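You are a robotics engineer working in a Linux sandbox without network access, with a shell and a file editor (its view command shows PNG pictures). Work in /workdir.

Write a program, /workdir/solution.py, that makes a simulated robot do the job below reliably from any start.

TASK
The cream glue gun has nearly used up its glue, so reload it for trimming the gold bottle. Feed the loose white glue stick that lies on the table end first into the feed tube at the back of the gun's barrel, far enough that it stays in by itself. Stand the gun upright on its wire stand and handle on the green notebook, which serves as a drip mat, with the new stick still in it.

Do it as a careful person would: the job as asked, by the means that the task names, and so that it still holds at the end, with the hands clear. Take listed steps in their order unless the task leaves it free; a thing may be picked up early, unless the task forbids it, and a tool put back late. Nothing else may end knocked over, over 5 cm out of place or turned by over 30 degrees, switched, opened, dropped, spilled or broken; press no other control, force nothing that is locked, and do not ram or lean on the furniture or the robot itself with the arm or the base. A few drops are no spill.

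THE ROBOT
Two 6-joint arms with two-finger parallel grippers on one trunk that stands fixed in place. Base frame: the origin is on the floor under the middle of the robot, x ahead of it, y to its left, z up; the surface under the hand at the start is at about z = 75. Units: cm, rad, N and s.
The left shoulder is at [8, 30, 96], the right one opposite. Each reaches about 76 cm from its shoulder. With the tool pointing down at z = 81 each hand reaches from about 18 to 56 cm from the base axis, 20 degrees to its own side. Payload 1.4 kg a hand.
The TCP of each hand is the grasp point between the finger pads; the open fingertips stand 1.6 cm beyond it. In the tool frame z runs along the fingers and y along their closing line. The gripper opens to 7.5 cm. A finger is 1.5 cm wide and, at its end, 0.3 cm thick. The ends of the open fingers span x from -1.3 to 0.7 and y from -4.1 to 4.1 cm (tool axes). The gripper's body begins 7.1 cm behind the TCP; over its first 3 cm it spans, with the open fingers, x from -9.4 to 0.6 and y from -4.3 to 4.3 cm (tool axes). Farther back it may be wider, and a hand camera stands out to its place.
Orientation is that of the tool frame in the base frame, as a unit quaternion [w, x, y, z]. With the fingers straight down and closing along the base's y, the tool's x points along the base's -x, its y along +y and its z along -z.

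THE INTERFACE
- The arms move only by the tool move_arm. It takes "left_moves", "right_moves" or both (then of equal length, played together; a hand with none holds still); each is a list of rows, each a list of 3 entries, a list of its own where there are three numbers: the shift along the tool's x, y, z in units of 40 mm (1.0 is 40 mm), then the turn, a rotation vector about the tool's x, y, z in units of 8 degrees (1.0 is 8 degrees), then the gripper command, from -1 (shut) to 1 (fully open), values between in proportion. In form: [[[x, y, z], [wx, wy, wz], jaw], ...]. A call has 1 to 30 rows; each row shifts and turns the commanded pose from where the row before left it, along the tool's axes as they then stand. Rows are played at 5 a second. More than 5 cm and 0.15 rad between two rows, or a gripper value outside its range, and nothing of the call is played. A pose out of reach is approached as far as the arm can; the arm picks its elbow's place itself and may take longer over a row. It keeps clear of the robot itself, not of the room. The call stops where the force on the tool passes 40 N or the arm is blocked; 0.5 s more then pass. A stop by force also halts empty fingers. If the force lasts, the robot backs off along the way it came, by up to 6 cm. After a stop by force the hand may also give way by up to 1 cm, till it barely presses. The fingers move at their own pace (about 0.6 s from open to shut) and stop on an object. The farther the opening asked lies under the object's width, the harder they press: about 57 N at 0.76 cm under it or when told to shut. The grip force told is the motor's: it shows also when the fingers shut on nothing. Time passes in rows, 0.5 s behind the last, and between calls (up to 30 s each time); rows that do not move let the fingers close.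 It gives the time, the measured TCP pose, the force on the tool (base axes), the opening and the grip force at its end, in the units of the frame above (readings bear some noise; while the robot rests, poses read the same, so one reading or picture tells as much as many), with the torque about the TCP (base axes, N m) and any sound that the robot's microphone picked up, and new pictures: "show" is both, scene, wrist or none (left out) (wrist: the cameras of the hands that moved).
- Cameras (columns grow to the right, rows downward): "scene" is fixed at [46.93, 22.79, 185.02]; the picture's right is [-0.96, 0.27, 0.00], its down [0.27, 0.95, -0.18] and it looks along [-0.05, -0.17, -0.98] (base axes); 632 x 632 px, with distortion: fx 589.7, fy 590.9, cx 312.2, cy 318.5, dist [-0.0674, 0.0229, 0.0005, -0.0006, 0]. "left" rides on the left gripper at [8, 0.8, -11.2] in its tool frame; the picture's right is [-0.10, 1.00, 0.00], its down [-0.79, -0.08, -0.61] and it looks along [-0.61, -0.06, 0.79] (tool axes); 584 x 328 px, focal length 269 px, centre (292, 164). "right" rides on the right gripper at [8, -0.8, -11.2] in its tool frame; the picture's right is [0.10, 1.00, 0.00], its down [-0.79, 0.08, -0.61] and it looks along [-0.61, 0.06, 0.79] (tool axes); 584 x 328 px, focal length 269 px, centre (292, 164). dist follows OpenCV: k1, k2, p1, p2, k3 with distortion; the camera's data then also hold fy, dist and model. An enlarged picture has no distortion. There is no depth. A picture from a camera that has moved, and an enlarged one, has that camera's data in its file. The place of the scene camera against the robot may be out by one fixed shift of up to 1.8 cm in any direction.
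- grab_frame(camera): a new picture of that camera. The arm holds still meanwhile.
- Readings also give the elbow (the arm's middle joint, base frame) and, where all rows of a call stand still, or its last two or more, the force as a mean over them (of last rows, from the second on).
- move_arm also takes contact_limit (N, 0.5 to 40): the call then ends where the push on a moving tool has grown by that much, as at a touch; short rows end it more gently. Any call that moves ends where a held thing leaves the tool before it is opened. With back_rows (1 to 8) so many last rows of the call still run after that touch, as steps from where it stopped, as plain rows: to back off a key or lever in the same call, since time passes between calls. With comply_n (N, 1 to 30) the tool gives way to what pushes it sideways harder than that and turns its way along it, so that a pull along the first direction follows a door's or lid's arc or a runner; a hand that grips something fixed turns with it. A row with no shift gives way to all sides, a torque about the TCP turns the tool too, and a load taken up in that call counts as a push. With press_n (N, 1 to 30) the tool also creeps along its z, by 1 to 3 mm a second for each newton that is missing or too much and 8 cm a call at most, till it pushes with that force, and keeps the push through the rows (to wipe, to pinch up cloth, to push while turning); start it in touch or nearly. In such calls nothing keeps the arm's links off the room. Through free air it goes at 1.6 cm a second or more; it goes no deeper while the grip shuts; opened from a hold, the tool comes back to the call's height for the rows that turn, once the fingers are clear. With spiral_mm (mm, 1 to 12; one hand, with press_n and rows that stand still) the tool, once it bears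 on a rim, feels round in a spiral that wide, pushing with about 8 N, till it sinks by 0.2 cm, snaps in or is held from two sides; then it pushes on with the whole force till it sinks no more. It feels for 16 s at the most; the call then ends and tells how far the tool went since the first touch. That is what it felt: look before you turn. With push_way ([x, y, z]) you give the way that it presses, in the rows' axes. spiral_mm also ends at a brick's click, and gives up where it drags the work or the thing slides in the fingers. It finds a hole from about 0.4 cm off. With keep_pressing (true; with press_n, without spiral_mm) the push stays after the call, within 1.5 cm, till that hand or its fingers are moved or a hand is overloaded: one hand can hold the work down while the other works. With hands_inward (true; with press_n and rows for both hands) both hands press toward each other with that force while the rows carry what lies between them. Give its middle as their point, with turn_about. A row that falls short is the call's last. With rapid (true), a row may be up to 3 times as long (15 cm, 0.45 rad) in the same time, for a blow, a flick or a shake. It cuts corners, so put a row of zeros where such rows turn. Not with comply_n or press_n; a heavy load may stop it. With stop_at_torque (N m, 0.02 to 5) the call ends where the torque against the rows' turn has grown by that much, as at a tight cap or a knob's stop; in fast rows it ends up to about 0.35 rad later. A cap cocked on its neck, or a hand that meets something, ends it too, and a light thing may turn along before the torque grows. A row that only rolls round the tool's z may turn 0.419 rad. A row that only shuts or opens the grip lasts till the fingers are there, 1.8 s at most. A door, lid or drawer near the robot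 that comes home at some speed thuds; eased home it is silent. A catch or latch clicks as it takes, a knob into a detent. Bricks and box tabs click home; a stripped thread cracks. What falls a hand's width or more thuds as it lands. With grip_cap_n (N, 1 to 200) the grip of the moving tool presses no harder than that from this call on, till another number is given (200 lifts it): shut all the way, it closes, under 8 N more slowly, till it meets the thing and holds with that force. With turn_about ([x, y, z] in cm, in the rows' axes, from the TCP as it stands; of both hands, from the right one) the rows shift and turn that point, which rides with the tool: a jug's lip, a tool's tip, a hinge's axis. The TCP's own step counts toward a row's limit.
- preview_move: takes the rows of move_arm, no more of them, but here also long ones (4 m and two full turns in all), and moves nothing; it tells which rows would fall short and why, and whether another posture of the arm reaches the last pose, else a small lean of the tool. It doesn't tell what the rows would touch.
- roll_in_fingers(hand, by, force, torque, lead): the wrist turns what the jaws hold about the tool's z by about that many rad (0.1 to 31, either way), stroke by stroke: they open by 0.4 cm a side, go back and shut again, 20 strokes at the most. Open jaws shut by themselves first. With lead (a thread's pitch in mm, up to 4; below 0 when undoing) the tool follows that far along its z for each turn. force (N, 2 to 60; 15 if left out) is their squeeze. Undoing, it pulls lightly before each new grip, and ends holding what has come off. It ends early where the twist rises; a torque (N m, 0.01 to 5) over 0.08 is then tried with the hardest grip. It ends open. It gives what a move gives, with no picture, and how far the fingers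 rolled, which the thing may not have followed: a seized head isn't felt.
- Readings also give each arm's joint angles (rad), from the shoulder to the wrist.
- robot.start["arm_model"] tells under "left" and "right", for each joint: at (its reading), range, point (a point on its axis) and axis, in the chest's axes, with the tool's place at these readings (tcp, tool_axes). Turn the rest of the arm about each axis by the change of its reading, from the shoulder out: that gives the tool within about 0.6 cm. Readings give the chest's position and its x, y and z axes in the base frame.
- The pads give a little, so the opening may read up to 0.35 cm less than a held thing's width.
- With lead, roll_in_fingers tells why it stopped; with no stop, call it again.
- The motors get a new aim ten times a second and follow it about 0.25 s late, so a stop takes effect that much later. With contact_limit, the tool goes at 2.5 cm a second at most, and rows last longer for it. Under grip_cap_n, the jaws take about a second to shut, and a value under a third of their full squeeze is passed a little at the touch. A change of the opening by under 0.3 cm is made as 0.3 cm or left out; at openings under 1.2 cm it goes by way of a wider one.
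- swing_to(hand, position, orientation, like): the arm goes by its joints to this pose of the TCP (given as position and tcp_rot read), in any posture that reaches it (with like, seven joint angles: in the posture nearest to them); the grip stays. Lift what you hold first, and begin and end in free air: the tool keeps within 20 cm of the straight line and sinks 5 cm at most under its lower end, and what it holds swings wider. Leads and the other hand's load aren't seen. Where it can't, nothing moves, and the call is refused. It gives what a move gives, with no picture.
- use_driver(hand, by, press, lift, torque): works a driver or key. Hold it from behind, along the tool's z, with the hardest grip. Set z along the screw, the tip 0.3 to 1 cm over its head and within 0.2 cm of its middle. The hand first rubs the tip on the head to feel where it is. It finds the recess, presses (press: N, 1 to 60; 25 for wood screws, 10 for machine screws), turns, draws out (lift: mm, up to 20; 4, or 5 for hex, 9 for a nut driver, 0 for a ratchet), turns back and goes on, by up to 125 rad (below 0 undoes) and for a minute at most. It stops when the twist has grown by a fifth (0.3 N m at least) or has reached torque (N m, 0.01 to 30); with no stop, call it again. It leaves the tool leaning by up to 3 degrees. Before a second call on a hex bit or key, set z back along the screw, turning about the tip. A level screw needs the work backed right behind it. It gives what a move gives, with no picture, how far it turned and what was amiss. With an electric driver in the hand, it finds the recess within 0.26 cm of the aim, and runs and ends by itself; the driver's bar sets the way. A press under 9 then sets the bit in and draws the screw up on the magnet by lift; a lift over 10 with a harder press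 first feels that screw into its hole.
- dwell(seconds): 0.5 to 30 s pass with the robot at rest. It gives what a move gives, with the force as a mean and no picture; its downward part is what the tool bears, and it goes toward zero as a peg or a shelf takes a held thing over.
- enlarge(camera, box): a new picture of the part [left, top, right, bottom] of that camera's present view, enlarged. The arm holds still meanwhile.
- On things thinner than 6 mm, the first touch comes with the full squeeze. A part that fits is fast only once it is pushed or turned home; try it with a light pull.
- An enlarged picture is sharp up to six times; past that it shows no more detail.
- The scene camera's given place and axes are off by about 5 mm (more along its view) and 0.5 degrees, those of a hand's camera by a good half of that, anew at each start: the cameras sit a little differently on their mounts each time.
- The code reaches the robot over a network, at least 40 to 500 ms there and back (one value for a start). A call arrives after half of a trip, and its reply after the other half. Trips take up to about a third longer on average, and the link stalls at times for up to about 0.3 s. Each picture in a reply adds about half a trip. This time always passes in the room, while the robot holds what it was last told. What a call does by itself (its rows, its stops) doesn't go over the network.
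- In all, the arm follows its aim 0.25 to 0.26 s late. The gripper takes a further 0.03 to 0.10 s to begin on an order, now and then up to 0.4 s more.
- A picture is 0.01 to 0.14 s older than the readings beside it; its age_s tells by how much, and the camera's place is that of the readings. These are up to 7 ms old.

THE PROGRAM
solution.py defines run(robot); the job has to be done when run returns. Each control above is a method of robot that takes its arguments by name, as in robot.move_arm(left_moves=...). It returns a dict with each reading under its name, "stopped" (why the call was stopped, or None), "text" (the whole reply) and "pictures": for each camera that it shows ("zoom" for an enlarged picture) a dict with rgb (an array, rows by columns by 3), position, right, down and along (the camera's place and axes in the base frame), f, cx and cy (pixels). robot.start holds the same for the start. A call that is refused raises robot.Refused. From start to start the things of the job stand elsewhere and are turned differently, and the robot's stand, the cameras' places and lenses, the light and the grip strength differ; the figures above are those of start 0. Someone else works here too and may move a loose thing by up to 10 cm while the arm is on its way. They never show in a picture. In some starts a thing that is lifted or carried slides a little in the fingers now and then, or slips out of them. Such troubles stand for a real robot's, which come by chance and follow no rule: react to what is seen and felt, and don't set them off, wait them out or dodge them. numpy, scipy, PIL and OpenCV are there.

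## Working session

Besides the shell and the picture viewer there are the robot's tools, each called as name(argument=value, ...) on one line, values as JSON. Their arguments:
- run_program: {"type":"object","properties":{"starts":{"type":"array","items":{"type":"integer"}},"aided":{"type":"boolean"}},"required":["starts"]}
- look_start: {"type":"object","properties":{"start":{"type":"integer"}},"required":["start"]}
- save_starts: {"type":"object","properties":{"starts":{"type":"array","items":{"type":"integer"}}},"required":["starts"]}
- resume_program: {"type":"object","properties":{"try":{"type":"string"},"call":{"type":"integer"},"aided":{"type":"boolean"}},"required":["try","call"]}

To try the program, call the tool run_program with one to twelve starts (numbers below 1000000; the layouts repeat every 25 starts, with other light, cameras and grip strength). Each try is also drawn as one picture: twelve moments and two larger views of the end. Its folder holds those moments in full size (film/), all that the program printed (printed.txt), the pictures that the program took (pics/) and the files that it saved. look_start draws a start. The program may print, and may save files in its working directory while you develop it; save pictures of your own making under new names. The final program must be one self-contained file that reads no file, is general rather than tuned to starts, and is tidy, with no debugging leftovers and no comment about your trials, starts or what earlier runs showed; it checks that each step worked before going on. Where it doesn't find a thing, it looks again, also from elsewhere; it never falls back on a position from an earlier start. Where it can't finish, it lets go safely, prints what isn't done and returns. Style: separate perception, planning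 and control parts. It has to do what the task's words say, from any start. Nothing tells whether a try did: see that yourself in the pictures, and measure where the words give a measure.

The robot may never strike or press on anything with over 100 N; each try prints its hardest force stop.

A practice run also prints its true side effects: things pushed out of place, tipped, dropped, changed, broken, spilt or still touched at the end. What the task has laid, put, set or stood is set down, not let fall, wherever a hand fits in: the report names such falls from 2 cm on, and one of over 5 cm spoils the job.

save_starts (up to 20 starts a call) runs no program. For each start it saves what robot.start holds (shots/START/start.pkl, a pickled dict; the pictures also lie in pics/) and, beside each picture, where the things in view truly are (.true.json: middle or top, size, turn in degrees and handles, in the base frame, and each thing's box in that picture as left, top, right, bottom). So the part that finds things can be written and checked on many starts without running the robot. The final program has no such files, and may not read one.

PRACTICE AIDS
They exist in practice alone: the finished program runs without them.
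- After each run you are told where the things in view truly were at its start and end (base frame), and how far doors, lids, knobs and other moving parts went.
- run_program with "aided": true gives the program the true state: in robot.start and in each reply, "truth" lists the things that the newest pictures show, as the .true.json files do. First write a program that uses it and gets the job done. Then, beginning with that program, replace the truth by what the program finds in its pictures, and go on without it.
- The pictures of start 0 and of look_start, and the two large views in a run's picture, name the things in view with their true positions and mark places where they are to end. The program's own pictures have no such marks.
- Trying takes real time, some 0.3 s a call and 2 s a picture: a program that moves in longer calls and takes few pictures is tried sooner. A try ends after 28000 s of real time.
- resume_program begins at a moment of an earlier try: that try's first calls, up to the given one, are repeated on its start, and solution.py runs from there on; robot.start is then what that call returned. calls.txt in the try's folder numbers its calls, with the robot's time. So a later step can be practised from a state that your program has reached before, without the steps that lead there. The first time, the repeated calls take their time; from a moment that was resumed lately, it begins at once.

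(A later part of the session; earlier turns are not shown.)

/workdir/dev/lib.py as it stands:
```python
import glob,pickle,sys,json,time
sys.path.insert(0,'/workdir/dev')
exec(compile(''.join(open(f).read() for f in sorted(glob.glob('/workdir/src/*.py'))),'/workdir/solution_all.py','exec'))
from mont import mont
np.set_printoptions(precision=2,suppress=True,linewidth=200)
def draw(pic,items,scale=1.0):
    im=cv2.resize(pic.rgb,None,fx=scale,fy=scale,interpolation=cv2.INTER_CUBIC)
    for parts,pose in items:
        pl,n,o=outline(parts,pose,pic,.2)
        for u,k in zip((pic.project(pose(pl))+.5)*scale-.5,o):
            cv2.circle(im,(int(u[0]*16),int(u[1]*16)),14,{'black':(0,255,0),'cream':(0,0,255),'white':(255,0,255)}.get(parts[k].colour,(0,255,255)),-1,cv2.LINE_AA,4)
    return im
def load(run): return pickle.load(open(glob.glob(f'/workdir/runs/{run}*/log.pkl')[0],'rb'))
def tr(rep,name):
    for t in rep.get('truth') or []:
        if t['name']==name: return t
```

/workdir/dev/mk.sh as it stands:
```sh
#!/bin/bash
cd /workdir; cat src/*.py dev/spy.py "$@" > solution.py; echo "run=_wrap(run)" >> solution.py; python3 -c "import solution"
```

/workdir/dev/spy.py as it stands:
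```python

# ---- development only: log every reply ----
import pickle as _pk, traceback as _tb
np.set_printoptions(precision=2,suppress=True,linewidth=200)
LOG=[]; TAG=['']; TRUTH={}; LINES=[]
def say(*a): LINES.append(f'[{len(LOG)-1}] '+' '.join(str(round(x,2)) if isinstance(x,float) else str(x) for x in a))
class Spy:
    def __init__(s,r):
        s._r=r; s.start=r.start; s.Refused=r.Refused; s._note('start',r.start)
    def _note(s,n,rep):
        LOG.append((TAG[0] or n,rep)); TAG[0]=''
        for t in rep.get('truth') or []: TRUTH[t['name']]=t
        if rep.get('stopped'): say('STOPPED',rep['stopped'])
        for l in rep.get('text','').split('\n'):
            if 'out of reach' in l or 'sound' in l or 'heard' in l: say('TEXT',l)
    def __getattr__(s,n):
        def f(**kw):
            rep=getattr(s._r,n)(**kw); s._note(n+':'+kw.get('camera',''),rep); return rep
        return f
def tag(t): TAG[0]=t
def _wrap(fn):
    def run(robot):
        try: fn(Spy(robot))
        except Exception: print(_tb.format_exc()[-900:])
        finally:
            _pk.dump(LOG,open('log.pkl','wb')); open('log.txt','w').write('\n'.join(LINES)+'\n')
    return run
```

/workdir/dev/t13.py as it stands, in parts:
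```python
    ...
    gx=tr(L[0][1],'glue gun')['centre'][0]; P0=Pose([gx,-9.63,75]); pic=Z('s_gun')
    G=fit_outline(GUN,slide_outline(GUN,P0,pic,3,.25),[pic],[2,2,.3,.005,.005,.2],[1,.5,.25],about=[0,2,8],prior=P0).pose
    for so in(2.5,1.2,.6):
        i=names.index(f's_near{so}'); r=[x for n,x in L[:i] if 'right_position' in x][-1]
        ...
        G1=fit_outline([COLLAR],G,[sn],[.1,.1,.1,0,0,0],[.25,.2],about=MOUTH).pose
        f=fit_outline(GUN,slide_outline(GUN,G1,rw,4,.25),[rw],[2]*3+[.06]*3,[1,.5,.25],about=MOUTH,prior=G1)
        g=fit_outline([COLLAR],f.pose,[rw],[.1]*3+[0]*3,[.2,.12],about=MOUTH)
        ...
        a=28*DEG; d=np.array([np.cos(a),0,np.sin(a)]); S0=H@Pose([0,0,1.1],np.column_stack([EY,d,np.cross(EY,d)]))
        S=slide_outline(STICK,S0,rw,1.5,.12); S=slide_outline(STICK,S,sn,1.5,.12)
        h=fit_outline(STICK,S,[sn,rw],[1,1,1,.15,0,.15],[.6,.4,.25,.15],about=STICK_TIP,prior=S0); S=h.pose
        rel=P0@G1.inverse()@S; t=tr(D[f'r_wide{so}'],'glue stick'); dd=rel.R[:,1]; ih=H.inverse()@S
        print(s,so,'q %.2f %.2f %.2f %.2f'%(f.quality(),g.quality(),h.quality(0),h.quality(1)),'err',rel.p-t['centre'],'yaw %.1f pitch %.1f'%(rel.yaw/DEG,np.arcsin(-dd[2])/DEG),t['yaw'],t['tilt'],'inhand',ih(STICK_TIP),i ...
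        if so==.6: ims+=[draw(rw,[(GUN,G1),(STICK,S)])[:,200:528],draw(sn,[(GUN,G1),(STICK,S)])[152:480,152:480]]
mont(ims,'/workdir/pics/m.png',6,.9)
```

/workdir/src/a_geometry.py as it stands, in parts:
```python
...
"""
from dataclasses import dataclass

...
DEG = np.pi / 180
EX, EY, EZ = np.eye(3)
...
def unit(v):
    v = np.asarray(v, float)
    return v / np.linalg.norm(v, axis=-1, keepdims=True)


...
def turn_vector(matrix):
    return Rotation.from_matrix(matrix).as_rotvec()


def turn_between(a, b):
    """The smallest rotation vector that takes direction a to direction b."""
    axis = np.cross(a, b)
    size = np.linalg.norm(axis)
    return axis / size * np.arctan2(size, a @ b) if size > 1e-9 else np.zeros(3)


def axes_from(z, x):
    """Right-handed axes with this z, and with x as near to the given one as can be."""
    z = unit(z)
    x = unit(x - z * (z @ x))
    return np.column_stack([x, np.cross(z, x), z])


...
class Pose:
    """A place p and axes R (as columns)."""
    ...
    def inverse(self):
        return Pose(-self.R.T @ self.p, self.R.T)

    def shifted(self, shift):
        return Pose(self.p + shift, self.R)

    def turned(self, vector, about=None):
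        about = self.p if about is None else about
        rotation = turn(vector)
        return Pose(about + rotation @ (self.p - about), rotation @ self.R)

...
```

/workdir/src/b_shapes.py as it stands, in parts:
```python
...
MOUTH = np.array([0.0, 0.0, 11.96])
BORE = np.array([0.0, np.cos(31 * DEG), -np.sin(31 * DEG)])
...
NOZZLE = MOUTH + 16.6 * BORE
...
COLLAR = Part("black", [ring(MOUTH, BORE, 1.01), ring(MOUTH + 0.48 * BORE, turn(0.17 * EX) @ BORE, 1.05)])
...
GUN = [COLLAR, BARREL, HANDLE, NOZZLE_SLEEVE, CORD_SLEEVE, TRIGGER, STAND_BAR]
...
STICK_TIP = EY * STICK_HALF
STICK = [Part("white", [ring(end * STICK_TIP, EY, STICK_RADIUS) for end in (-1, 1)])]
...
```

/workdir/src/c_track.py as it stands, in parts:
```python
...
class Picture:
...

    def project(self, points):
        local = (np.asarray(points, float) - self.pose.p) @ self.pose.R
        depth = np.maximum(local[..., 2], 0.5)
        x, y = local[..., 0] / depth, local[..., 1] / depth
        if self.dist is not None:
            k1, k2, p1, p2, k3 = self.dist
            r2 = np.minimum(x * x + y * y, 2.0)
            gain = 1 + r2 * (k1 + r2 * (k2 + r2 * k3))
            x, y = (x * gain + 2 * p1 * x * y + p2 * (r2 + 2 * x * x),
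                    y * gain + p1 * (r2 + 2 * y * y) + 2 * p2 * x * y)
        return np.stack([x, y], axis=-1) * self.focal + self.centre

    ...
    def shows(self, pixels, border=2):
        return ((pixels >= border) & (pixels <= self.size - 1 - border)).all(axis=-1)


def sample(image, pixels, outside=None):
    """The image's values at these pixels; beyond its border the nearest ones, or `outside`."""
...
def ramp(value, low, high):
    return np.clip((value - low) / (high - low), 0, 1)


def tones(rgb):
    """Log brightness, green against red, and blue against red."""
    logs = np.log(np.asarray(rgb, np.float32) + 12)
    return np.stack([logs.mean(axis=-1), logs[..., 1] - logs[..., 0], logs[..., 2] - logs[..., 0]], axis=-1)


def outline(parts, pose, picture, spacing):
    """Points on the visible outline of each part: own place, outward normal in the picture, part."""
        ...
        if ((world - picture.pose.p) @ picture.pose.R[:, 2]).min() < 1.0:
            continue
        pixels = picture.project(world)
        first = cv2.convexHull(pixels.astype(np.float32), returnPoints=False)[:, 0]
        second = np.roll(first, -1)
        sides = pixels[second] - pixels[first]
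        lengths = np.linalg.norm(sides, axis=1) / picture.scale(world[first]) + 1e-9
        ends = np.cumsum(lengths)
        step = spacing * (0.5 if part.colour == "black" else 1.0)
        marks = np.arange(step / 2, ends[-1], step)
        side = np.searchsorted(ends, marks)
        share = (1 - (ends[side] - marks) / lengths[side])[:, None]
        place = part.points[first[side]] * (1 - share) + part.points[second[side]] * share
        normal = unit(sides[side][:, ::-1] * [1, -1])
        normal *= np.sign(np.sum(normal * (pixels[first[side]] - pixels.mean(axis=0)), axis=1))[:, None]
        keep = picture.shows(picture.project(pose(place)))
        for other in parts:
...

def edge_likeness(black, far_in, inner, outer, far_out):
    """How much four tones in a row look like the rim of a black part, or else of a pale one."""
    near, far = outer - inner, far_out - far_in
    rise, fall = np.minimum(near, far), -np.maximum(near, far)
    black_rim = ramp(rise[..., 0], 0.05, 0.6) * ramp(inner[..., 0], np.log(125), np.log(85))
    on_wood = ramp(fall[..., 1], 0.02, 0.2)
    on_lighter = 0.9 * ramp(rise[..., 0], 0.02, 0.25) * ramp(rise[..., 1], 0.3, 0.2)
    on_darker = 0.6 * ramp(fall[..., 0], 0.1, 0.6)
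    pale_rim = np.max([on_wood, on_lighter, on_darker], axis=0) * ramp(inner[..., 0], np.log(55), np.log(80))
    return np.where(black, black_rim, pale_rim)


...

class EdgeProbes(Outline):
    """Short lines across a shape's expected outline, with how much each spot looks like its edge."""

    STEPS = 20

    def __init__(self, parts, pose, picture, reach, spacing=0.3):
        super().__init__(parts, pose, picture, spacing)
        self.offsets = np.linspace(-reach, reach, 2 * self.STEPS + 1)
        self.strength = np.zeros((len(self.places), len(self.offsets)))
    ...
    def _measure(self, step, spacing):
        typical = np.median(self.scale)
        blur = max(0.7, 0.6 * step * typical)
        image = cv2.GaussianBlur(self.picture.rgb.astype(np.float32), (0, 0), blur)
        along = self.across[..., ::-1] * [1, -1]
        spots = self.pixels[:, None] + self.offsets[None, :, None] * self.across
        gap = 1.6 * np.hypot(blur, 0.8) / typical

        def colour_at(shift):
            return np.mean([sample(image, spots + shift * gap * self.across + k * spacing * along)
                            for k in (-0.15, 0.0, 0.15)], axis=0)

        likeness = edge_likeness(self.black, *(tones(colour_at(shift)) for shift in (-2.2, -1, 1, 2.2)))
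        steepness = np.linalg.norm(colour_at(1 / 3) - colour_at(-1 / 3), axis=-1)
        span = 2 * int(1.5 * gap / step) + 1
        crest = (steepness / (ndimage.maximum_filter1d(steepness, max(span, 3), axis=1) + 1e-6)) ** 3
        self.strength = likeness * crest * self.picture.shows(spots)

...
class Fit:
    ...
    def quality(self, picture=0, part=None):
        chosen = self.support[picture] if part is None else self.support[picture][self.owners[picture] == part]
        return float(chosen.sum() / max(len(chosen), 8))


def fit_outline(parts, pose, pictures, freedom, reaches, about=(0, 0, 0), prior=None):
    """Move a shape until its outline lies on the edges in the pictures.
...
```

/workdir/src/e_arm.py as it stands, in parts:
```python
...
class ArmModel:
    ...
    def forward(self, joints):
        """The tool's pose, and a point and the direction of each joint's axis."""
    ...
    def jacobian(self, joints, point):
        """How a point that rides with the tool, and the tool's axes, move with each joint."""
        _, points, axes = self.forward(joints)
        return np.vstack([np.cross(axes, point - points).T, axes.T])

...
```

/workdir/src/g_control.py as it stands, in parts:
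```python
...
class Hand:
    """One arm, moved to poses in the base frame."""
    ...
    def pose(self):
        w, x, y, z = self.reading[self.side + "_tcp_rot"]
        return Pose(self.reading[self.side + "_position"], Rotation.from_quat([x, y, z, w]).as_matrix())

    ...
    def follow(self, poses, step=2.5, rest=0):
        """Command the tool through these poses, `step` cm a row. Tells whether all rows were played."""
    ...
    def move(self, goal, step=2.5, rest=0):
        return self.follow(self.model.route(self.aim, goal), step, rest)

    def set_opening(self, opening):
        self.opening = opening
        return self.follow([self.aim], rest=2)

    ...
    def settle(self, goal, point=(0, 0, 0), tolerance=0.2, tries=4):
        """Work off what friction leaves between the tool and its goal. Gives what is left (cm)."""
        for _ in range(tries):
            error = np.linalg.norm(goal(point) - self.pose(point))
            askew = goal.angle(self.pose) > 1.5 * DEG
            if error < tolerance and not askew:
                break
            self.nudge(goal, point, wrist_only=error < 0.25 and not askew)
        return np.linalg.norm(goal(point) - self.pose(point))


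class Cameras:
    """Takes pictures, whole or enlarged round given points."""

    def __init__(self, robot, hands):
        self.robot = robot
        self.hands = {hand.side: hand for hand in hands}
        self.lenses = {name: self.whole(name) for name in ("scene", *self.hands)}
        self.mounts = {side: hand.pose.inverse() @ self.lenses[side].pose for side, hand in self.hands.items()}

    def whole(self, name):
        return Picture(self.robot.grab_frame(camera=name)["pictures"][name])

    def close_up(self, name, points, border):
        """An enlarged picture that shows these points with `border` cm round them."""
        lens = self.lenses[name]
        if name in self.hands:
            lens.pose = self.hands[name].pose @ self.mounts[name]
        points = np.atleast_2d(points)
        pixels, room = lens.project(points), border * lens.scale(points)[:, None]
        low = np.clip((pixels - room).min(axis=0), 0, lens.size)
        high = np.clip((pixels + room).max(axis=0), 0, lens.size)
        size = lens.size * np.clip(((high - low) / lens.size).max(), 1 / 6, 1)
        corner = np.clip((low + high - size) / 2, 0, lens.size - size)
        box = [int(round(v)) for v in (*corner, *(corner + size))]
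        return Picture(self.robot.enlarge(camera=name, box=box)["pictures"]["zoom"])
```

View /workdir/pics/m.png

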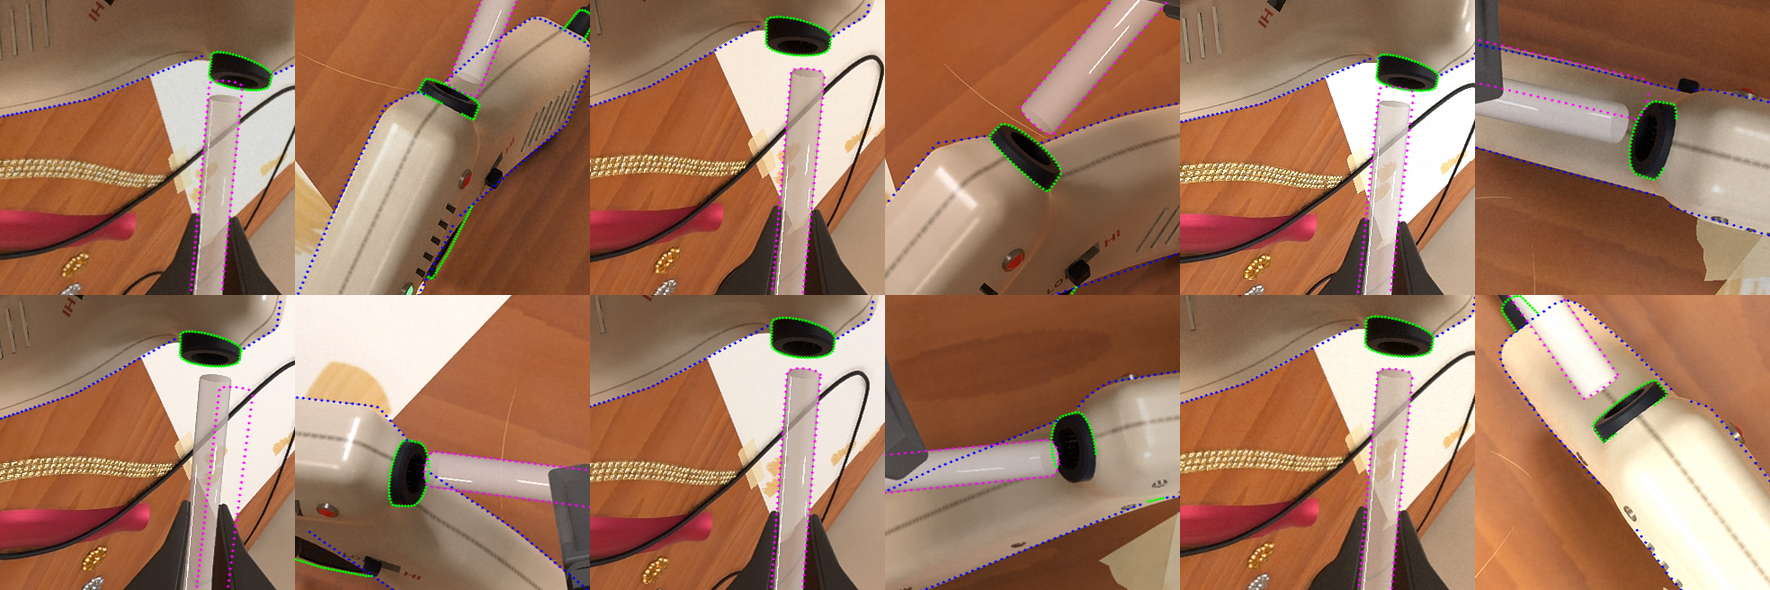

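```bash
cd /workdir && python3 - <<'EOF'
s=open('src/c_track.py').read()
a=s.index('def edge_likeness'); b=s.index('class EdgeProbes')
s=s[:a]+'''def edge_likeness(colours, far_in, inner, outer, far_out):
    """How much four tones in a row look like the rim of a part of this colour."""
    near, far = outer - inner, far_out - far_in
    rise, fall = np.minimum(near, far), -np.maximum(near, far)
    black_rim = ramp(rise[..., 0], 0.05, 0.6) * ramp(inner[..., 0], np.log(125), np.log(85))
    on_wood = ramp(fall[..., 1], 0.02, 0.2)
    on_cream = 0.9 * ramp(fall[..., 2], 0.01, 0.08) * (colours == "white")
    on_lighter = 0.9 * ramp(rise[..., 0], 0.02, 0.2) * ramp(rise[..., 1], 0.3, 0.2)
    on_darker = 0.6 * ramp(fall[..., 0], 0.05, 0.5)
    pale_rim = np.max([on_wood, on_cream, on_lighter, on_darker], axis=0)
    return np.where(colours == "black", black_rim, pale_rim * ramp(inner[..., 0], np.log(55), np.log(80)))


class Outline:
    """A shape's expected outline in one picture."""

    def __init__(self, parts, pose, picture, spacing):
        self.picture = picture
        self.places, self.normals, self.owners = outline(parts, pose, picture, spacing)
        self.pixels = picture.project(pose(self.places))
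        self.scale = picture.scale(pose(self.places))
        self.colours = np.array([part.colour for part in parts])[self.owners, None]
        self.across = (self.normals * self.scale[:, None])[:, None]


def steps_along(directions, reaches, step):
    """A grid of shifts along these directions, each as far as its reach to either side."""
    marks = [np.arange(-round(reach / step), round(reach / step) + 1) * step for reach in reaches]
    return np.stack(np.meshgrid(*marks), axis=-1).reshape(-1, len(marks)) @ np.array(directions)


def slide_outline(parts, pose, picture, shifts, step):
    """The pose shifted by that one of `shifts` (`step` cm apart) at which the outline meets most edges."""
    rim = Outline(parts, pose, picture, max(2 * step, 0.3))
    if len(rim.places) < 8:
        return pose
    scale = np.median(rim.scale)
    image = tones(cv2.GaussianBlur(picture.rgb.astype(np.float32), (0, 0), max(0.7, 0.5 * step * scale)))
    spots = picture.project(pose(rim.places)[:, None] + shifts)
    gap = max(step, 1.5 / scale)
    likeness = edge_likeness(rim.colours, *(sample(image, spots + k * gap * rim.across) for k in (-1.5, -1, 1, 1.5)))
    far = np.sum(shifts ** 2, axis=1)
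    score = (likeness * picture.shows(spots)).mean(axis=0) * (1 - 0.2 * far / far.max())
    return pose.shifted(shifts[score.argmax()])


'''+s[b:]
s=s.replace('step = spacing * (0.5 if part.colour == "black" else 1.0)','step = spacing * (1.0 if part.colour == "cream" else 0.5)')
open('src/c_track.py','w').write(s)
s=open('dev/t13.py').read()
s=s.replace("slide_outline(GUN,P0,pic,3,.25)","slide_outline(GUN,P0,pic,steps_along([EX,EY],[3,3],.25),.25)").replace("slide_outline(GUN,G1,rw,4,.25)","slide_outline(GUN,G1,rw,steps_along(rw.pose.R.T[:2],[3.5,3.5],.25),.25)")
s=s.replace("S=slide_outline(STICK,S0,rw,1.5,.12); S=slide_outline(STICK,S,sn,1.5,.12)","""S=slide_outline(STICK,S0,rw,steps_along(S0.R.T,[.7,1.5,.8],.1),.1); S=fit_outline(STICK,S,[rw],[.3,.3,.3,.07,0,.03],[.3,.2,.15],prior=S).pose; Sw=S
        S=slide_outline(STICK,S,sn,steps_along([unit(S(STICK_TIP)-rw.pose.p)],[.9],.06),.06)""")
s=s.replace("[1,1,1,.15,0,.15],[.6,.4,.25,.15],about=STICK_TIP,prior=S0)","[.3,.3,.3,.07,0,.07],[.3,.2,.15],about=STICK_TIP)").replace("turn_vector(fix.R)/DEG)","Sw(STICK_TIP)-S(STICK_TIP))")
open('dev/t13.py','w').write(s)
EOF
cd dev; time python3 t13.py
```

```text
Traceback (most recent call last):
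  File "/workdir/dev/t13.py", line 6, in <module>
    G=fit_outline(GUN,slide_outline(GUN,P0,pic,steps_along([EX,EY],[3,3],.25),.25),[pic],[2,2,.3,.005,.005,.2],[1,.5,.25],about=[0,2,8],prior=P0).pose
      ~~~~~~~~~~~^^^^^^^^^^^^^^^^^^^^^^^^^^^^^^^^^^^^^^^^^^^^^^^^^^^^^^^^^^^^^^^^^^^^^^^^^^^^^^^^^^^^^^^^^^^^^^^^^^^^^^^^^^^^^^^^^^^^^^^^^^^^^^^^
  File "/workdir/solution_all.py", line 387, in fit_outline
  File "/workdir/solution_all.py", line 325, in __init__
  File "/workdir/solution_all.py", line 339, in _measure
AttributeError: 'EdgeProbes' object has no attribute 'black'

real	0m0.480s
user	0m0.577s
sys	0m0.079s
```

```bash
cd /workdir && sed -i 's/edge_likeness(self.black,/edge_likeness(self.colours,/' src/c_track.py; cd dev; time python3 t13.py
```

```text
1 2.5 q 0.83 0.95 0.80 0.64 err [ 0.09 -0.05 -0.03] yaw 2.0 pitch 34.4 44.0 55 inhand [3.58 0.41 4.13] [0.88 0.01 0.47] [-0.58 -0.01  0.27]
1 1.2 q 0.82 0.97 0.71 0.60 err [ 0.01 -0.04  0.05] yaw 2.1 pitch 34.6 45.0 55 inhand [3.55 0.38 3.93] [0.88 0.01 0.48] [-0.43 -0.    0.21]
1 0.6 q 0.79 0.96 0.63 0.53 err [ 0.05  0.18 -0.17] yaw 1.8 pitch 35.1 44.0 54 inhand [3.82 0.39 4.1 ] [0.88 0.01 0.48] [-0.6  0.   0.3]
2 2.5 q 0.80 0.00 0.74 0.67 err [ 0.08 -0.08 -0.12] yaw -1.0 pitch 30.0 20.0 59 inhand [4.33 0.11 4.25] [ 0.89 -0.    0.45] [-0.47 -0.01  0.23]
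2 1.2 q 0.83 0.94 0.71 0.67 err [ 0.04 -0.03  0.08] yaw -0.9 pitch 30.0 20.0 59 inhand [4.37 0.12 4.19] [0.89 0.   0.46] [-0.38 -0.02  0.2 ]
2 0.6 q 0.82 0.96 0.70 0.67 err [ 0.05 -0.07  0.01] yaw -1.3 pitch 29.7 20.0 60 inhand [4.38 0.09 4.1 ] [0.89 0.01 0.46] [-0.21 -0.01  0.11]
4 2.5 q 0.84 0.96 0.66 0.65 err [-0.01 -0.05  0.05] yaw 2.4 pitch 32.5 37.0 57 inhand [3.34 0.01 4.04] [0.89 0.01 0.46] [-0.32  0.    0.16]
4 1.2 q 0.81 0.96 0.62 0.57 err [-0.01 -0.06  0.06] yaw 1.9 pitch 33.2 37.0 56 inhand [3.39 0.02 3.99] [0.89 0.01 0.47] [-0.05  0.01  0.02]
4 0.6 q 0.79 0.97 0.55 0.50 err [ 0.04  0.24 -0.22] yaw 2.0 pitch 33.3 37.0 56 inhand [ 3.71 -0.    4.26] [0.88 0.01 0.47] [-0.58  0.01  0.31]
6 2.5 q 0.86 0.95 0.69 0.66 err [ 0.13 -0.16 -0.05] yaw 0.5 pitch 29.1 16.0 60 inhand [3.64 0.14 5.18] [0.89 0.   0.45] [-0.7  -0.02  0.4 ]
6 1.2 q 0.83 0.95 0.64 0.67 err [ 0.09 -0.02  0.04] yaw -0.6 pitch 29.8 16.0 60 inhand [3.71 0.1  4.91] [0.88 0.01 0.47] [-0.79  0.    0.46]
6 0.6 q 0.80 0.96 0.60 0.67 err [ 0.1  -0.09  0.09] yaw -0.8 pitch 30.3 16.0 59 inhand [3.7  0.06 4.89] [0.88 0.01 0.47] [-0.54  0.    0.31]
7 2.5 q 0.80 0.98 0.73 0.68 err [-0.03 -0.02  0.04] yaw -2.0 pitch 31.1 39.0 58 inhand [ 4.16 -0.08  4.18] [ 0.86 -0.01  0.52] [-0.4  -0.    0.19]
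7 1.2 q 0.84 0.96 0.75 0.69 err [ 0.   -0.09  0.09] yaw -2.3 pitch 31.1 39.0 58 inhand [ 4.14 -0.06  4.18] [ 0.85 -0.    0.52] [-0.46 -0.01  0.21]
7 0.6 q 0.80 0.96 0.75 0.67 err [-0.06 -0.04  0.08] yaw -2.2 pitch 31.2 39.0 58 inhand [ 4.26 -0.05  4.18] [ 0.85 -0.    0.52] [-0.24  0.    0.1 ]
8 2.5 q 0.81 0.99 0.82 0.71 err [ 0.04 -0.07  0.05] yaw -0.6 pitch 30.1 42.0 59 inhand [ 4.36 -0.02  3.59] [0.88 0.01 0.47] [-0.15  0.    0.07]
8 1.2 q 0.84 0.96 0.72 0.71 err [ 0.07 -0.03  0.01] yaw -1.6 pitch 31.2 42.0 59 inhand [ 4.37 -0.04  3.54] [0.88 0.   0.47] [-0.05  0.01  0.02]
8 0.6 q 0.83 0.97 0.68 0.67 err [ 0.07 -0.06  0.05] yaw -2.0 pitch 31.6 42.0 58 inhand [ 4.4  -0.05  3.49] [0.88 0.01 0.48] [-0.11  0.    0.05]
real	0m5.871s
user	0m5.785s
sys	0m0.460s
```

```bash
cd /workdir/dev; sed -e 's/if so==.6: ims.*/if so==1.2: ims+=[draw(sn,[(GUN,G1),(STICK,S)],2)[392:872,392:872]]/' -e 's/for so in(2.5,1.2,.6)/for so in(1.2,)/' -e "s/m.png',6,.9/m.png',3,1/" t13.py > t14.py; python3 t14.py >/dev/null
```

```text
(no output)
```

View /workdir/pics/m.png

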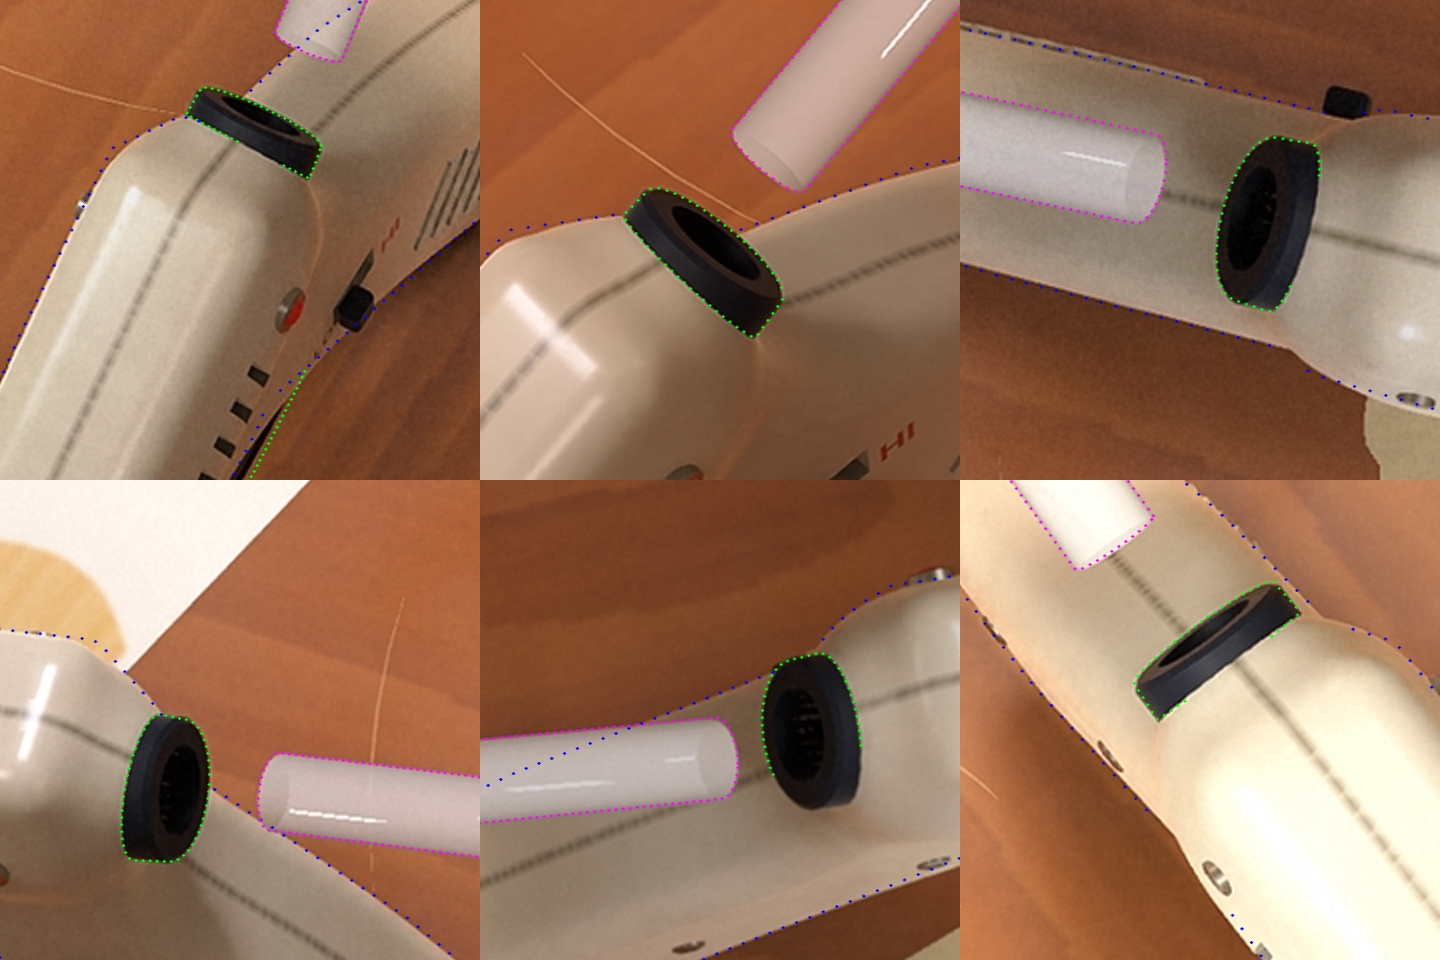

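```bash
cd /workdir && cat > src/d2_feed.py <<'EOF'
class FeedGauge:
    """Measures the held stick against the feed tube, with the scene camera and the hand's camera.

    Each camera sees the tube's collar and the stick at once, so neither's true place need be known.
    """

    def __init__(self, cameras, hand, gun, held):
        self.cameras, self.hand = cameras, hand
        self.gun = gun                  # as the scene camera has it
        self.held = held                # the stick in the tool's axes
        self.skew = Pose([0, 0, 0])     # takes the hand's readings to the scene camera's frame
        self.locked = False

    def measure(self):
        """The stick's pose in the gun's own axes, or None if the pictures don't show both."""
        scene = self.cameras.close_up("scene", self.gun(MOUTH), 5)
        landmarks = (self.skew.inverse() @ self.gun)([MOUTH + BORE, MOUTH - 5 * BORE, [0, -8, 1]])
        wrist = self.cameras.close_up(self.hand.side, landmarks, 1.5 if self.locked else 3)
        self.locked = self.locked and self._fit(scene, wrist, False) or self._fit(scene, wrist, True)
        return self.gun.inverse() @ self.skew @ self.hand.pose @ self.held if self.locked else None

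    def _fit(self, scene, wrist, search):
        gun = slide_outline(GUN, self.gun, scene, steps_along([EX, EY], [1.5, 1.5], 0.25), 0.25)
        gun = fit_outline(GUN, gun, [scene], [1, 1, 0, 0, 0, 0.1], (0.6, 0.3), MOUTH).pose
        collar = fit_outline([COLLAR], gun, [scene], [0.1, 0.1, 0, 0, 0, 0], (0.25, 0.2))
        gun = collar.pose

        seen = self.skew.inverse() @ gun
        reach = 3.5 if search else 0.75
        seen = slide_outline(GUN, seen, wrist, steps_along(wrist.pose.R.T[:2], [reach, reach], 0.25), 0.25)
        seen = fit_outline(GUN, seen, [wrist], [2] * 3 + [0.06] * 3, (1, 0.5, 0.25), MOUTH, gun).pose
        near_collar = fit_outline([COLLAR], seen, [wrist], [0.1] * 3 + [0] * 3, (0.2, 0.12))
        skew = gun @ near_collar.pose.inverse()
        wrist = wrist.moved(skew)

        stick = skew @ self.hand.pose @ self.held
        if search:
            stick = slide_outline(STICK, stick, wrist, steps_along(stick.R.T, [0.7, 1.5, 0.8], 0.1), 0.1)
            stick = fit_outline(STICK, stick, [wrist], [0.3, 0.3, 0.3, 0.07, 0, 0.03], (0.3, 0.2)).pose
        sight = unit(stick(STICK_TIP) - wrist.pose.p)
        stick = slide_outline(STICK, stick, scene, steps_along([sight], [1.2 if search else 0.3], 0.06), 0.06)
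        fit = fit_outline(STICK, stick, [scene, wrist], [0.3, 0.3, 0.3, 0.07, 0, 0.07], (0.25, 0.2, 0.15), STICK_TIP)
        say('gauge',search,[round(q,2) for q in(collar.quality(), near_collar.quality(),fit.quality(0), fit.quality(1))])
        if min(collar.quality(), near_collar.quality()) < 0.5 or min(fit.quality(0), fit.quality(1)) < 0.35:
            return False
        self.gun, self.skew = gun, skew
        self.held = (skew @ self.hand.pose).inverse() @ fit.pose
        return True


EOF
python3 - <<'EOF'
s=open('src/c_track.py').read()
s=s.replace('''    def project(self, points):''','''    def moved(self, motion):
        """The same picture, as if taken from a place moved by this much."""
        twin = copy(self)
        twin.pose = motion @ self.pose
        return twin

    def project(self, points):''')
open('src/c_track.py','w').write(s)
s=open('src/a_geometry.py').read()
s=s.replace("from dataclasses","from copy import copy\nfrom dataclasses")
open('src/a_geometry.py','w').write(s)
s=open('src/g_control.py').read()
s=s.replace('''class Cameras:''','''class Cameras:''').replace('''        return np.linalg.norm(goal(point) - self.pose(point))

''','''        return np.linalg.norm(goal(point) - self.pose(point))

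    def stroke(self, aim, run_up, beyond=0.0):
        """Draw back by `run_up` and come to `aim` (and `beyond` it) with every joint sliding.

        Friction then leaves the tool the same way off its aim each time.
        """
        start = aim.shifted(-run_up)
        joints = self.model.inverse(start)
        slack = np.clip(2 * (joints - self.model.inverse(aim)), -2 * self.FRICTION_PLAY, 2 * self.FRICTION_PLAY)
        drawn = self.model.forward(joints + slack)[0]
        length = np.linalg.norm(run_up)
        marks = np.append(np.arange(0, length + beyond, 0.25), length + beyond)
        return self.follow([drawn, drawn] + [start.shifted(unit(run_up) * mark) for mark in marks], 1.5)

''')
open('src/g_control.py','w').write(s)
EOF
cat > dev/e7.py <<'EOF'
def grip(d,a,roll):
    d=unit(d); n=unit(np.cross(d,EZ)); dn=np.cross(d,n); dn=dn*np.cos(roll*DEG)+n*np.sin(roll*DEG)
    return axes_from(dn*np.cos(a*DEG)+d*np.sin(a*DEG),d)
UP=np.cross(EX,BORE)
def run(robot):
    L,R=Hand(robot,'left'),Hand(robot,'right'); C=Cameras(robot,[L,R])
    gx=TRUTH['glue gun']['centre'][0]; G=Pose([gx,-9.63,75]); ends=G([[0,-9.5,1],NOZZLE,MOUTH])
    S=np.array(TRUTH['glue stick']['centre'])
    R.opening=3.0
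    for k in range(4):
        Rr=grip(EY,28,12); P=Pose(S-1.1*Rr[:,2],Rr)
        R.move(P.shifted([0,0,3])); R.settle(P.shifted([0,0,3])); C.whole('right')
        t=TRUTH['glue stick']
        if np.linalg.norm(S-t['centre'])<.2: break
        S=np.array(t['centre'])
    R.move(P.shifted([0,0,-1.2]),1,2); say('down',R.pose.p-P.p)
    R.set_opening(0); say('gap',R.gap,R.pose.p-P.p)
    R.move(P.shifted([0,0,6]))
    d=BORE; M=G(MOUTH); Rr=grip(d,28,65); P=Pose(M-d*7-1.1*Rr[:,2],Rr)
    R.move(P.shifted([-4,-2,1])); R.move(P); R.settle(P)
    a=28*DEG; e=np.array([np.cos(a),0,np.sin(a)])
    F=FeedGauge(C,R,G,Pose([0,0,1.1],np.column_stack([EY,e,np.cross(EY,e)])))
    for k in range(9):
        rel=F.measure()
        if rel is None: say('lost'); R.move(R.aim.shifted(d*.7)); continue
        off=rel(STICK_TIP)-MOUTH; tv=turn_between(rel.R[:,1],BORE); tip=F.held(STICK_TIP)
        if k==0: tip0=tip
        B=np.array([EX,UP,BORE])
        say('off',B@off,'ang',B[:2]@tv/DEG,'read',B@(R.pose(tip0)-M),'aim',B@(R.aim(tip0)-M),'lead',(R.model.inverse(R.aim)-R.model.inverse(R.pose)).round(3)*1e3)
        W=(F.skew.inverse()@F.gun).R; d=F.gun.R@BORE
        shift=F.gun.R@(-off-(1.0 if k<1 else .6)*BORE)
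        if k<2: A=R.aim.turned(W@tv,R.aim(tip)).shifted(shift)
        else:
            q=R.model.inverse(R.aim); J=R.model.jacobian(q,R.aim(tip)); rate=np.abs(np.linalg.solve(J,np.r_[d,0,0,0]))
            ease=np.minimum(1.5*rate/R.FRICTION_PLAY,1)**2/np.linalg.norm(J[:3],axis=0).clip(15)
            Jw=J[:3]*ease; dq=ease*np.linalg.solve(Jw.T@Jw+1e-2*np.eye(6),Jw.T@shift); A=R.model.forward(q+dq)[0]
            if k==2: say('rate',rate*1e3)
        R.stroke(A,1.5*d,2.1 if k==8 else 0)
    for k in range(3):
        rel=F.measure(); say(None if rel is None else B@(rel(STICK_TIP)-MOUTH),'read',B@(R.pose(tip0)-M),'aim',B@(R.aim(tip0)-M),TRUTH['glue gun']['centre'],TRUTH['glue gun']['yaw'],TRUTH['glue gun']['tilt'],B@(TRUTH['glue stick']['centre']-M)+[0,0,5],R.reading['right_wrist_force'])
        if k<2: R.follow([R.aim.shifted(1.4*d)],.3)
    R.set_opening(2.5); R.follow([R.aim.shifted(-4*R.aim.R[:,2])],1); C.close_up('scene',M,5); say(B@(TRUTH['glue stick']['centre']-M)+[0,0,5],TRUTH['glue gun']['centre'])
EOF
dev/mk.sh dev/e7.py
```

```text
(no output)
```

run_program(starts=[2,6,8], aided=true)

```text
start 2: the program ran to its end; ended at 15 s after 17 calls; force stops 0; side effects: stick is still touched; picture: runs/008_start2/film.png
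truly, at the start (base frame, cm): glue stick middle [45.0, -27.0, 75.5], turned 0.0 degrees; glue gun feed tube top [52.0, -6.2, 84.9], turned 0.0 degrees; glue gun middle [52.0, -7.3, 81.4], turned -90.0 degrees; notebook middle [45.8, 27.0, 75.6], turned 114.0 degrees; heat switch middle [50.3, -9.5, 82.0], slid to 0.0 (shut 0.0, open 0.6); wooden gift tag middle [59.5, -39.0, 75.1], turned -78.0 degrees; glue gun trigger middle [52.0, -8.4, 79.4], slid to -0.0 (shut 0.0, open 1.4); red satin ribbon middle [65.0, -26.6, 75.2], its own corners [[53.4, -25.2, 75.0], [53.7, -28.9, 75.0], [76.4, -27.5, 75.7], [76.4, -24.2, 75.1]], 100% lying open; gold rhinestone strip middle [66.4, -20.9, 75.1], its own corners [[55.1, -21.8, 75.1], [55.3, -23.2, 75.1], [77.9, -20.7, 75.1], [77.7, -19.2, 75.1]], 100% lying open; box lid middle [62.5, -51.0, 80.2], turned -84.0 degrees; gift box middle [62.5, -51.0, 77.6], turned -84.0 degrees; wire stand middle [52.0, -0.8, 76.0], turned to -0.0 degrees (shut 0.0, open 62.0); gold rosette middle [72.5, -31.0, 75.4], turned -80.0 degrees; silver rhinestone strip middle [65.2, 8.0, 75.1], its own corners [[54.6, 11.7, 75.1], [54.2, 10.2, 75.1], [76.1, 5.1, 75.1], [76.5, 6.6, 75.1]], 100% lying open; silver rosette middle [75.0, -35.5, 75.4], turned -60.0 degrees; paint dish middle [72.0, 52.0, 76.7], turned -90.0 degrees
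truly, at the end (base frame, cm): glue stick middle [52.3, -15.3, 90.3], turned 47.0 degrees; glue gun feed tube top [52.0, -6.2, 84.9], turned 0.0 degrees; glue gun middle [52.0, -7.3, 81.4], turned -90.0 degrees; notebook middle [45.8, 27.0, 75.6], turned 114.0 degrees; glue gun trigger middle [52.0, -8.4, 79.4], slid to -0.0 (shut 0.0, open 1.4); wire stand middle [52.0, -0.8, 76.0], turned to -0.0 degrees (shut 0.0, open 62.0); gold rhinestone strip middle [66.4, -20.9, 75.1], its own corners [[55.1, -21.8, 75.1], [55.3, -23.2, 75.1], [77.9, -20.7, 75.1], [77.7, -19.2, 75.1]], 100% lying open; red satin ribbon middle [65.0, -26.6, 75.2], its own corners [[53.4, -25.2, 75.0], [53.7, -28.9, 75.0], [76.4, -27.5, 75.7], [76.4, -24.2, 75.1]], 100% lying open; wooden gift tag middle [59.5, -39.0, 75.1], turned -78.0 degrees; gold rosette middle [72.5, -31.0, 75.4], turned -80.0 degrees; silver rhinestone strip middle [65.2, 8.0, 75.1], its own corners [[54.6, 11.7, 75.1], [54.2, 10.2, 75.1], [76.1, 5.1, 75.1], [76.5, 6.6, 75.1]], 100% lying open; silver rosette middle [75.0, -35.5, 75.4], turned -60.0 degrees; box lid middle [62.5, -51.0, 80.2], turned -84.0 degrees; gift box middle [62.5, -51.0, 77.6], turned -84.0 degrees; paint dish middle [72.0, 52.0, 76.7], turned -90.0 degrees; gold bottle middle [79.8, 17.8, 78.2], turned -90.0 degrees
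truly, parts that move: heat switch slides from 0 (shut) to 6 (open) mm: 0 at the start, 0 to 0 on the way, 0 at the end; glue gun trigger slides from 0 (shut) to 14 (open) mm: -0 at the start, -0 to -0 on the way, -0 at the end; wire stand turns from 0 (shut) to 62 (open) degrees: -0 at the start, -0 to -0 on the way, -0 at the end; red socket switch turns from -11 (shut) to 11 (open) degrees: 11 at the start, 11 to 11 on the way, 11 at the end
Traceback (most recent call last):
  File "solution.py", line 692, in run
    try: fn(Spy(robot))
         ~~^^^^^^^^^^^^
  File "solution.py", line 725, in run
    say('off',B@off,'ang',B[:2]@tv/DEG,'read',B@(R.pose(tip0)-M),'aim',B@(R.aim(tip0)-M),'lead',(R.model.inverse(R.aim)-R.model.inverse(R.pose)).round(3)*1e3)
                                                        ^^^^
UnboundLocalError: cannot access local variable 'tip0' where it is not associated with a value

start 6: the program ran to its end; ended at 52 s after 50 calls; force stops 0; side effects: none; picture: runs/008_start6/film.png
truly, at the start (base frame, cm): glue stick middle [55.0, -27.0, 75.5], turned 0.0 degrees; glue gun feed tube top [62.0, -6.2, 84.9], turned 0.0 degrees; glue gun middle [62.0, -7.3, 81.4], turned -90.0 degrees; notebook middle [60.3, 31.1, 75.6], turned 91.0 degrees; heat switch middle [60.3, -9.5, 82.0], slid to 0.0 (shut 0.0, open 0.6); glue gun trigger middle [62.0, -8.4, 79.4], slid to -0.0 (shut 0.0, open 1.4); wooden gift tag middle [69.5, -39.0, 75.1], turned -78.0 degrees; red satin ribbon middle [75.0, -26.6, 75.2], its own corners [[63.4, -25.2, 75.0], [63.7, -28.9, 75.0], [86.4, -27.5, 75.7], [86.4, -24.2, 75.1]], 100% lying open; wire stand middle [62.0, -0.8, 76.0], turned to -0.0 degrees (shut 0.0, open 62.0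); box lid middle [72.5, -51.0, 80.2], turned -84.0 degrees; gold rhinestone strip middle [76.4, -20.9, 75.1], its own corners [[65.1, -21.8, 75.1], [65.3, -23.2, 75.1], [87.9, -20.7, 75.1], [87.7, -19.2, 75.1]], 100% lying open; gift box middle [72.5, -51.0, 77.6], turned -84.0 degrees; silver rhinestone strip middle [75.2, 8.0, 75.1], its own corners [[64.6, 11.7, 75.1], [64.2, 10.2, 75.1], [86.1, 5.1, 75.1], [86.5, 6.6, 75.1]], 100% lying open; gold rosette middle [82.5, -31.0, 75.4], turned -80.0 degrees
truly, at the end (base frame, cm): glue stick middle [61.9, -12.3, 88.8], turned 11.0 degrees; glue gun feed tube top [62.5, -5.0, 84.9], turned 4.0 degrees; glue gun middle [62.6, -6.1, 81.4], turned -86.0 degrees; notebook middle [60.3, 31.1, 75.6], turned 91.0 degrees; heat switch middle [61.1, -8.4, 82.0], slid to 0.0 (shut 0.0, open 0.6); glue gun trigger middle [62.7, -7.2, 79.4], slid to -0.0 (shut 0.0, open 1.4); wire stand middle [62.2, 0.4, 76.0], turned to -0.0 degrees (shut 0.0, open 62.0); gold rhinestone strip middle [76.6, -20.9, 75.1], its own corners [[65.3, -21.7, 75.1], [65.5, -23.2, 75.1], [88.1, -20.8, 75.1], [87.9, -19.3, 75.1]], 100% lying open; red satin ribbon middle [75.8, -26.5, 75.3], its own corners [[64.3, -24.1, 75.0], [64.3, -27.8, 75.0], [87.1, -28.3, 75.6], [87.3, -25.0, 75.1]], 100% lying open; silver rhinestone strip middle [75.2, 8.0, 75.1], its own corners [[64.6, 11.7, 75.1], [64.2, 10.2, 75.1], [86.1, 5.1, 75.1], [86.5, 6.6, 75.1]], 100% lying open; wooden gift tag middle [69.5, -39.0, 75.1], turned -78.0 degrees; gold rosette middle [82.5, -31.0, 75.4], turned -80.0 degrees; silver rosette middle [85.0, -35.5, 75.4], turned -60.0 degrees; gold bottle middle [89.8, 17.8, 78.2], turned -90.0 degrees; box lid middle [72.5, -51.0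, 80.2], turned -84.0 degrees; gift box middle [72.5, -51.0, 77.6], turned -84.0 degrees
truly, parts that move: heat switch slides from 0 (shut) to 6 (open) mm: 0 at the start, 0 to 0 on the way, 0 at the end; glue gun trigger slides from 0 (shut) to 14 (open) mm: -0 at the start, -0 to -0 on the way, -0 at the end; wire stand turns from 0 (shut) to 62 (open) degrees: -0 at the start, -0 to -0 on the way, -0 at the end; red socket switch turns from -11 (shut) to 11 (open) degrees: 11 at the start, 11 to 11 on the way, 11 at the end

start 8: the program ran to its end; ended at 52 s after 50 calls; force stops 0; side effects: stick was dropped, not set down; picture: runs/008_start8/film.png
truly, at the start (base frame, cm): glue stick middle [50.0, -27.0, 75.5], turned 0.0 degrees; glue gun feed tube top [57.0, -6.2, 84.9], turned 0.0 degrees; glue gun middle [57.0, -7.3, 81.4], turned -90.0 degrees; notebook middle [56.6, 24.5, 75.6], turned -7.0 degrees; glue gun trigger middle [57.0, -8.4, 79.4], slid to -0.0 (shut 0.0, open 1.4); wooden gift tag middle [64.5, -39.0, 75.1], turned -78.0 degrees; red satin ribbon middle [70.0, -26.6, 75.2], its own corners [[58.4, -25.2, 75.0], [58.7, -28.9, 75.0], [81.4, -27.5, 75.7], [81.4, -24.2, 75.1]], 100% lying open; gold rhinestone strip middle [71.4, -20.9, 75.1], its own corners [[60.1, -21.8, 75.1], [60.3, -23.2, 75.1], [82.9, -20.7, 75.1], [82.7, -19.2, 75.1]], 100% lying open; box lid middle [67.5, -51.0, 80.2], turned -84.0 degrees; wire stand middle [57.0, -0.8, 76.0], turned to -0.0 degrees (shut 0.0, open 62.0); gift box middle [67.5, -51.0, 77.6], turned -84.0 degrees; silver rhinestone strip middle [70.2, 8.0, 75.1], its own corners [[59.6, 11.7, 75.1], [59.2, 10.2, 75.1], [81.1, 5.1, 75.1], [81.5, 6.6, 75.1]],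 100% lying open; gold rosette middle [77.5, -31.0, 75.4], turned -80.0 degrees; silver rosette middle [80.0, -35.5, 75.4], turned -60.0 degrees; glue stick cup middle [66.5, -63.5, 78.0], turned -90.0 degrees
truly, at the end (base frame, cm): glue stick middle [67.9, -14.1, 75.6], turned 170.0 degrees; glue gun feed tube top [57.6, -2.9, 84.9], turned 1.0 degrees; glue gun middle [57.6, -4.0, 81.4], turned -89.0 degrees; notebook middle [56.6, 24.5, 75.6], turned -7.0 degrees; heat switch middle [56.0, -6.3, 82.0], slid to 0.0 (shut 0.0, open 0.6); glue gun trigger middle [57.7, -5.2, 79.4], slid to -0.0 (shut 0.0, open 1.4); wire stand middle [57.5, 2.4, 76.0], turned to -0.0 degrees (shut 0.0, open 62.0); gold rhinestone strip middle [72.1, -21.0, 75.1], its own corners [[60.8, -21.5, 75.1], [60.9, -23.0, 75.2], [83.5, -21.0, 75.1], [83.4, -19.5, 75.1]], 100% lying open; red satin ribbon middle [70.2, -25.4, 75.2], its own corners [[58.8, -22.0, 75.0], [58.5, -25.7, 75.0], [81.4, -28.2, 75.7], [81.9, -25.0, 75.1]], 100% lying open; silver rhinestone strip middle [70.2, 8.0, 75.1], its own corners [[59.6, 11.7, 75.1], [59.2, 10.2, 75.1], [81.1, 5.1, 75.1], [81.5, 6.6, 75.1]], 100% lying open; wooden gift tag middle [64.5, -39.0, 75.1], turned -78.0 degrees; gold rosette middle [77.5, -31.0, 75.4], turned -80.0 degrees; silver rosette middle [80.0, -35.5, 75.4], turned -60.0 degrees; gold bottle middle [84.8, 17.8, 78.2], turned -90.0 degrees; box lid middle [67.5, -51.0, 80.2], turned -84.0 degrees; gift box middle [67.5, -51.0, 77.6], turned -84.0 degrees
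truly, parts that move: glue gun trigger slides from 0 (shut) to 14 (open) mm: -0 at the start, -0 to -0 on the way, -0 at the end; wire stand turns from 0 (shut) to 62 (open) degrees: -0 at the start, -0 to -0 on the way, -0 at the end; heat switch slides from 0 (shut) to 6 (open) mm: 0 at the start, 0 to 0 on the way, 0 at the end
```

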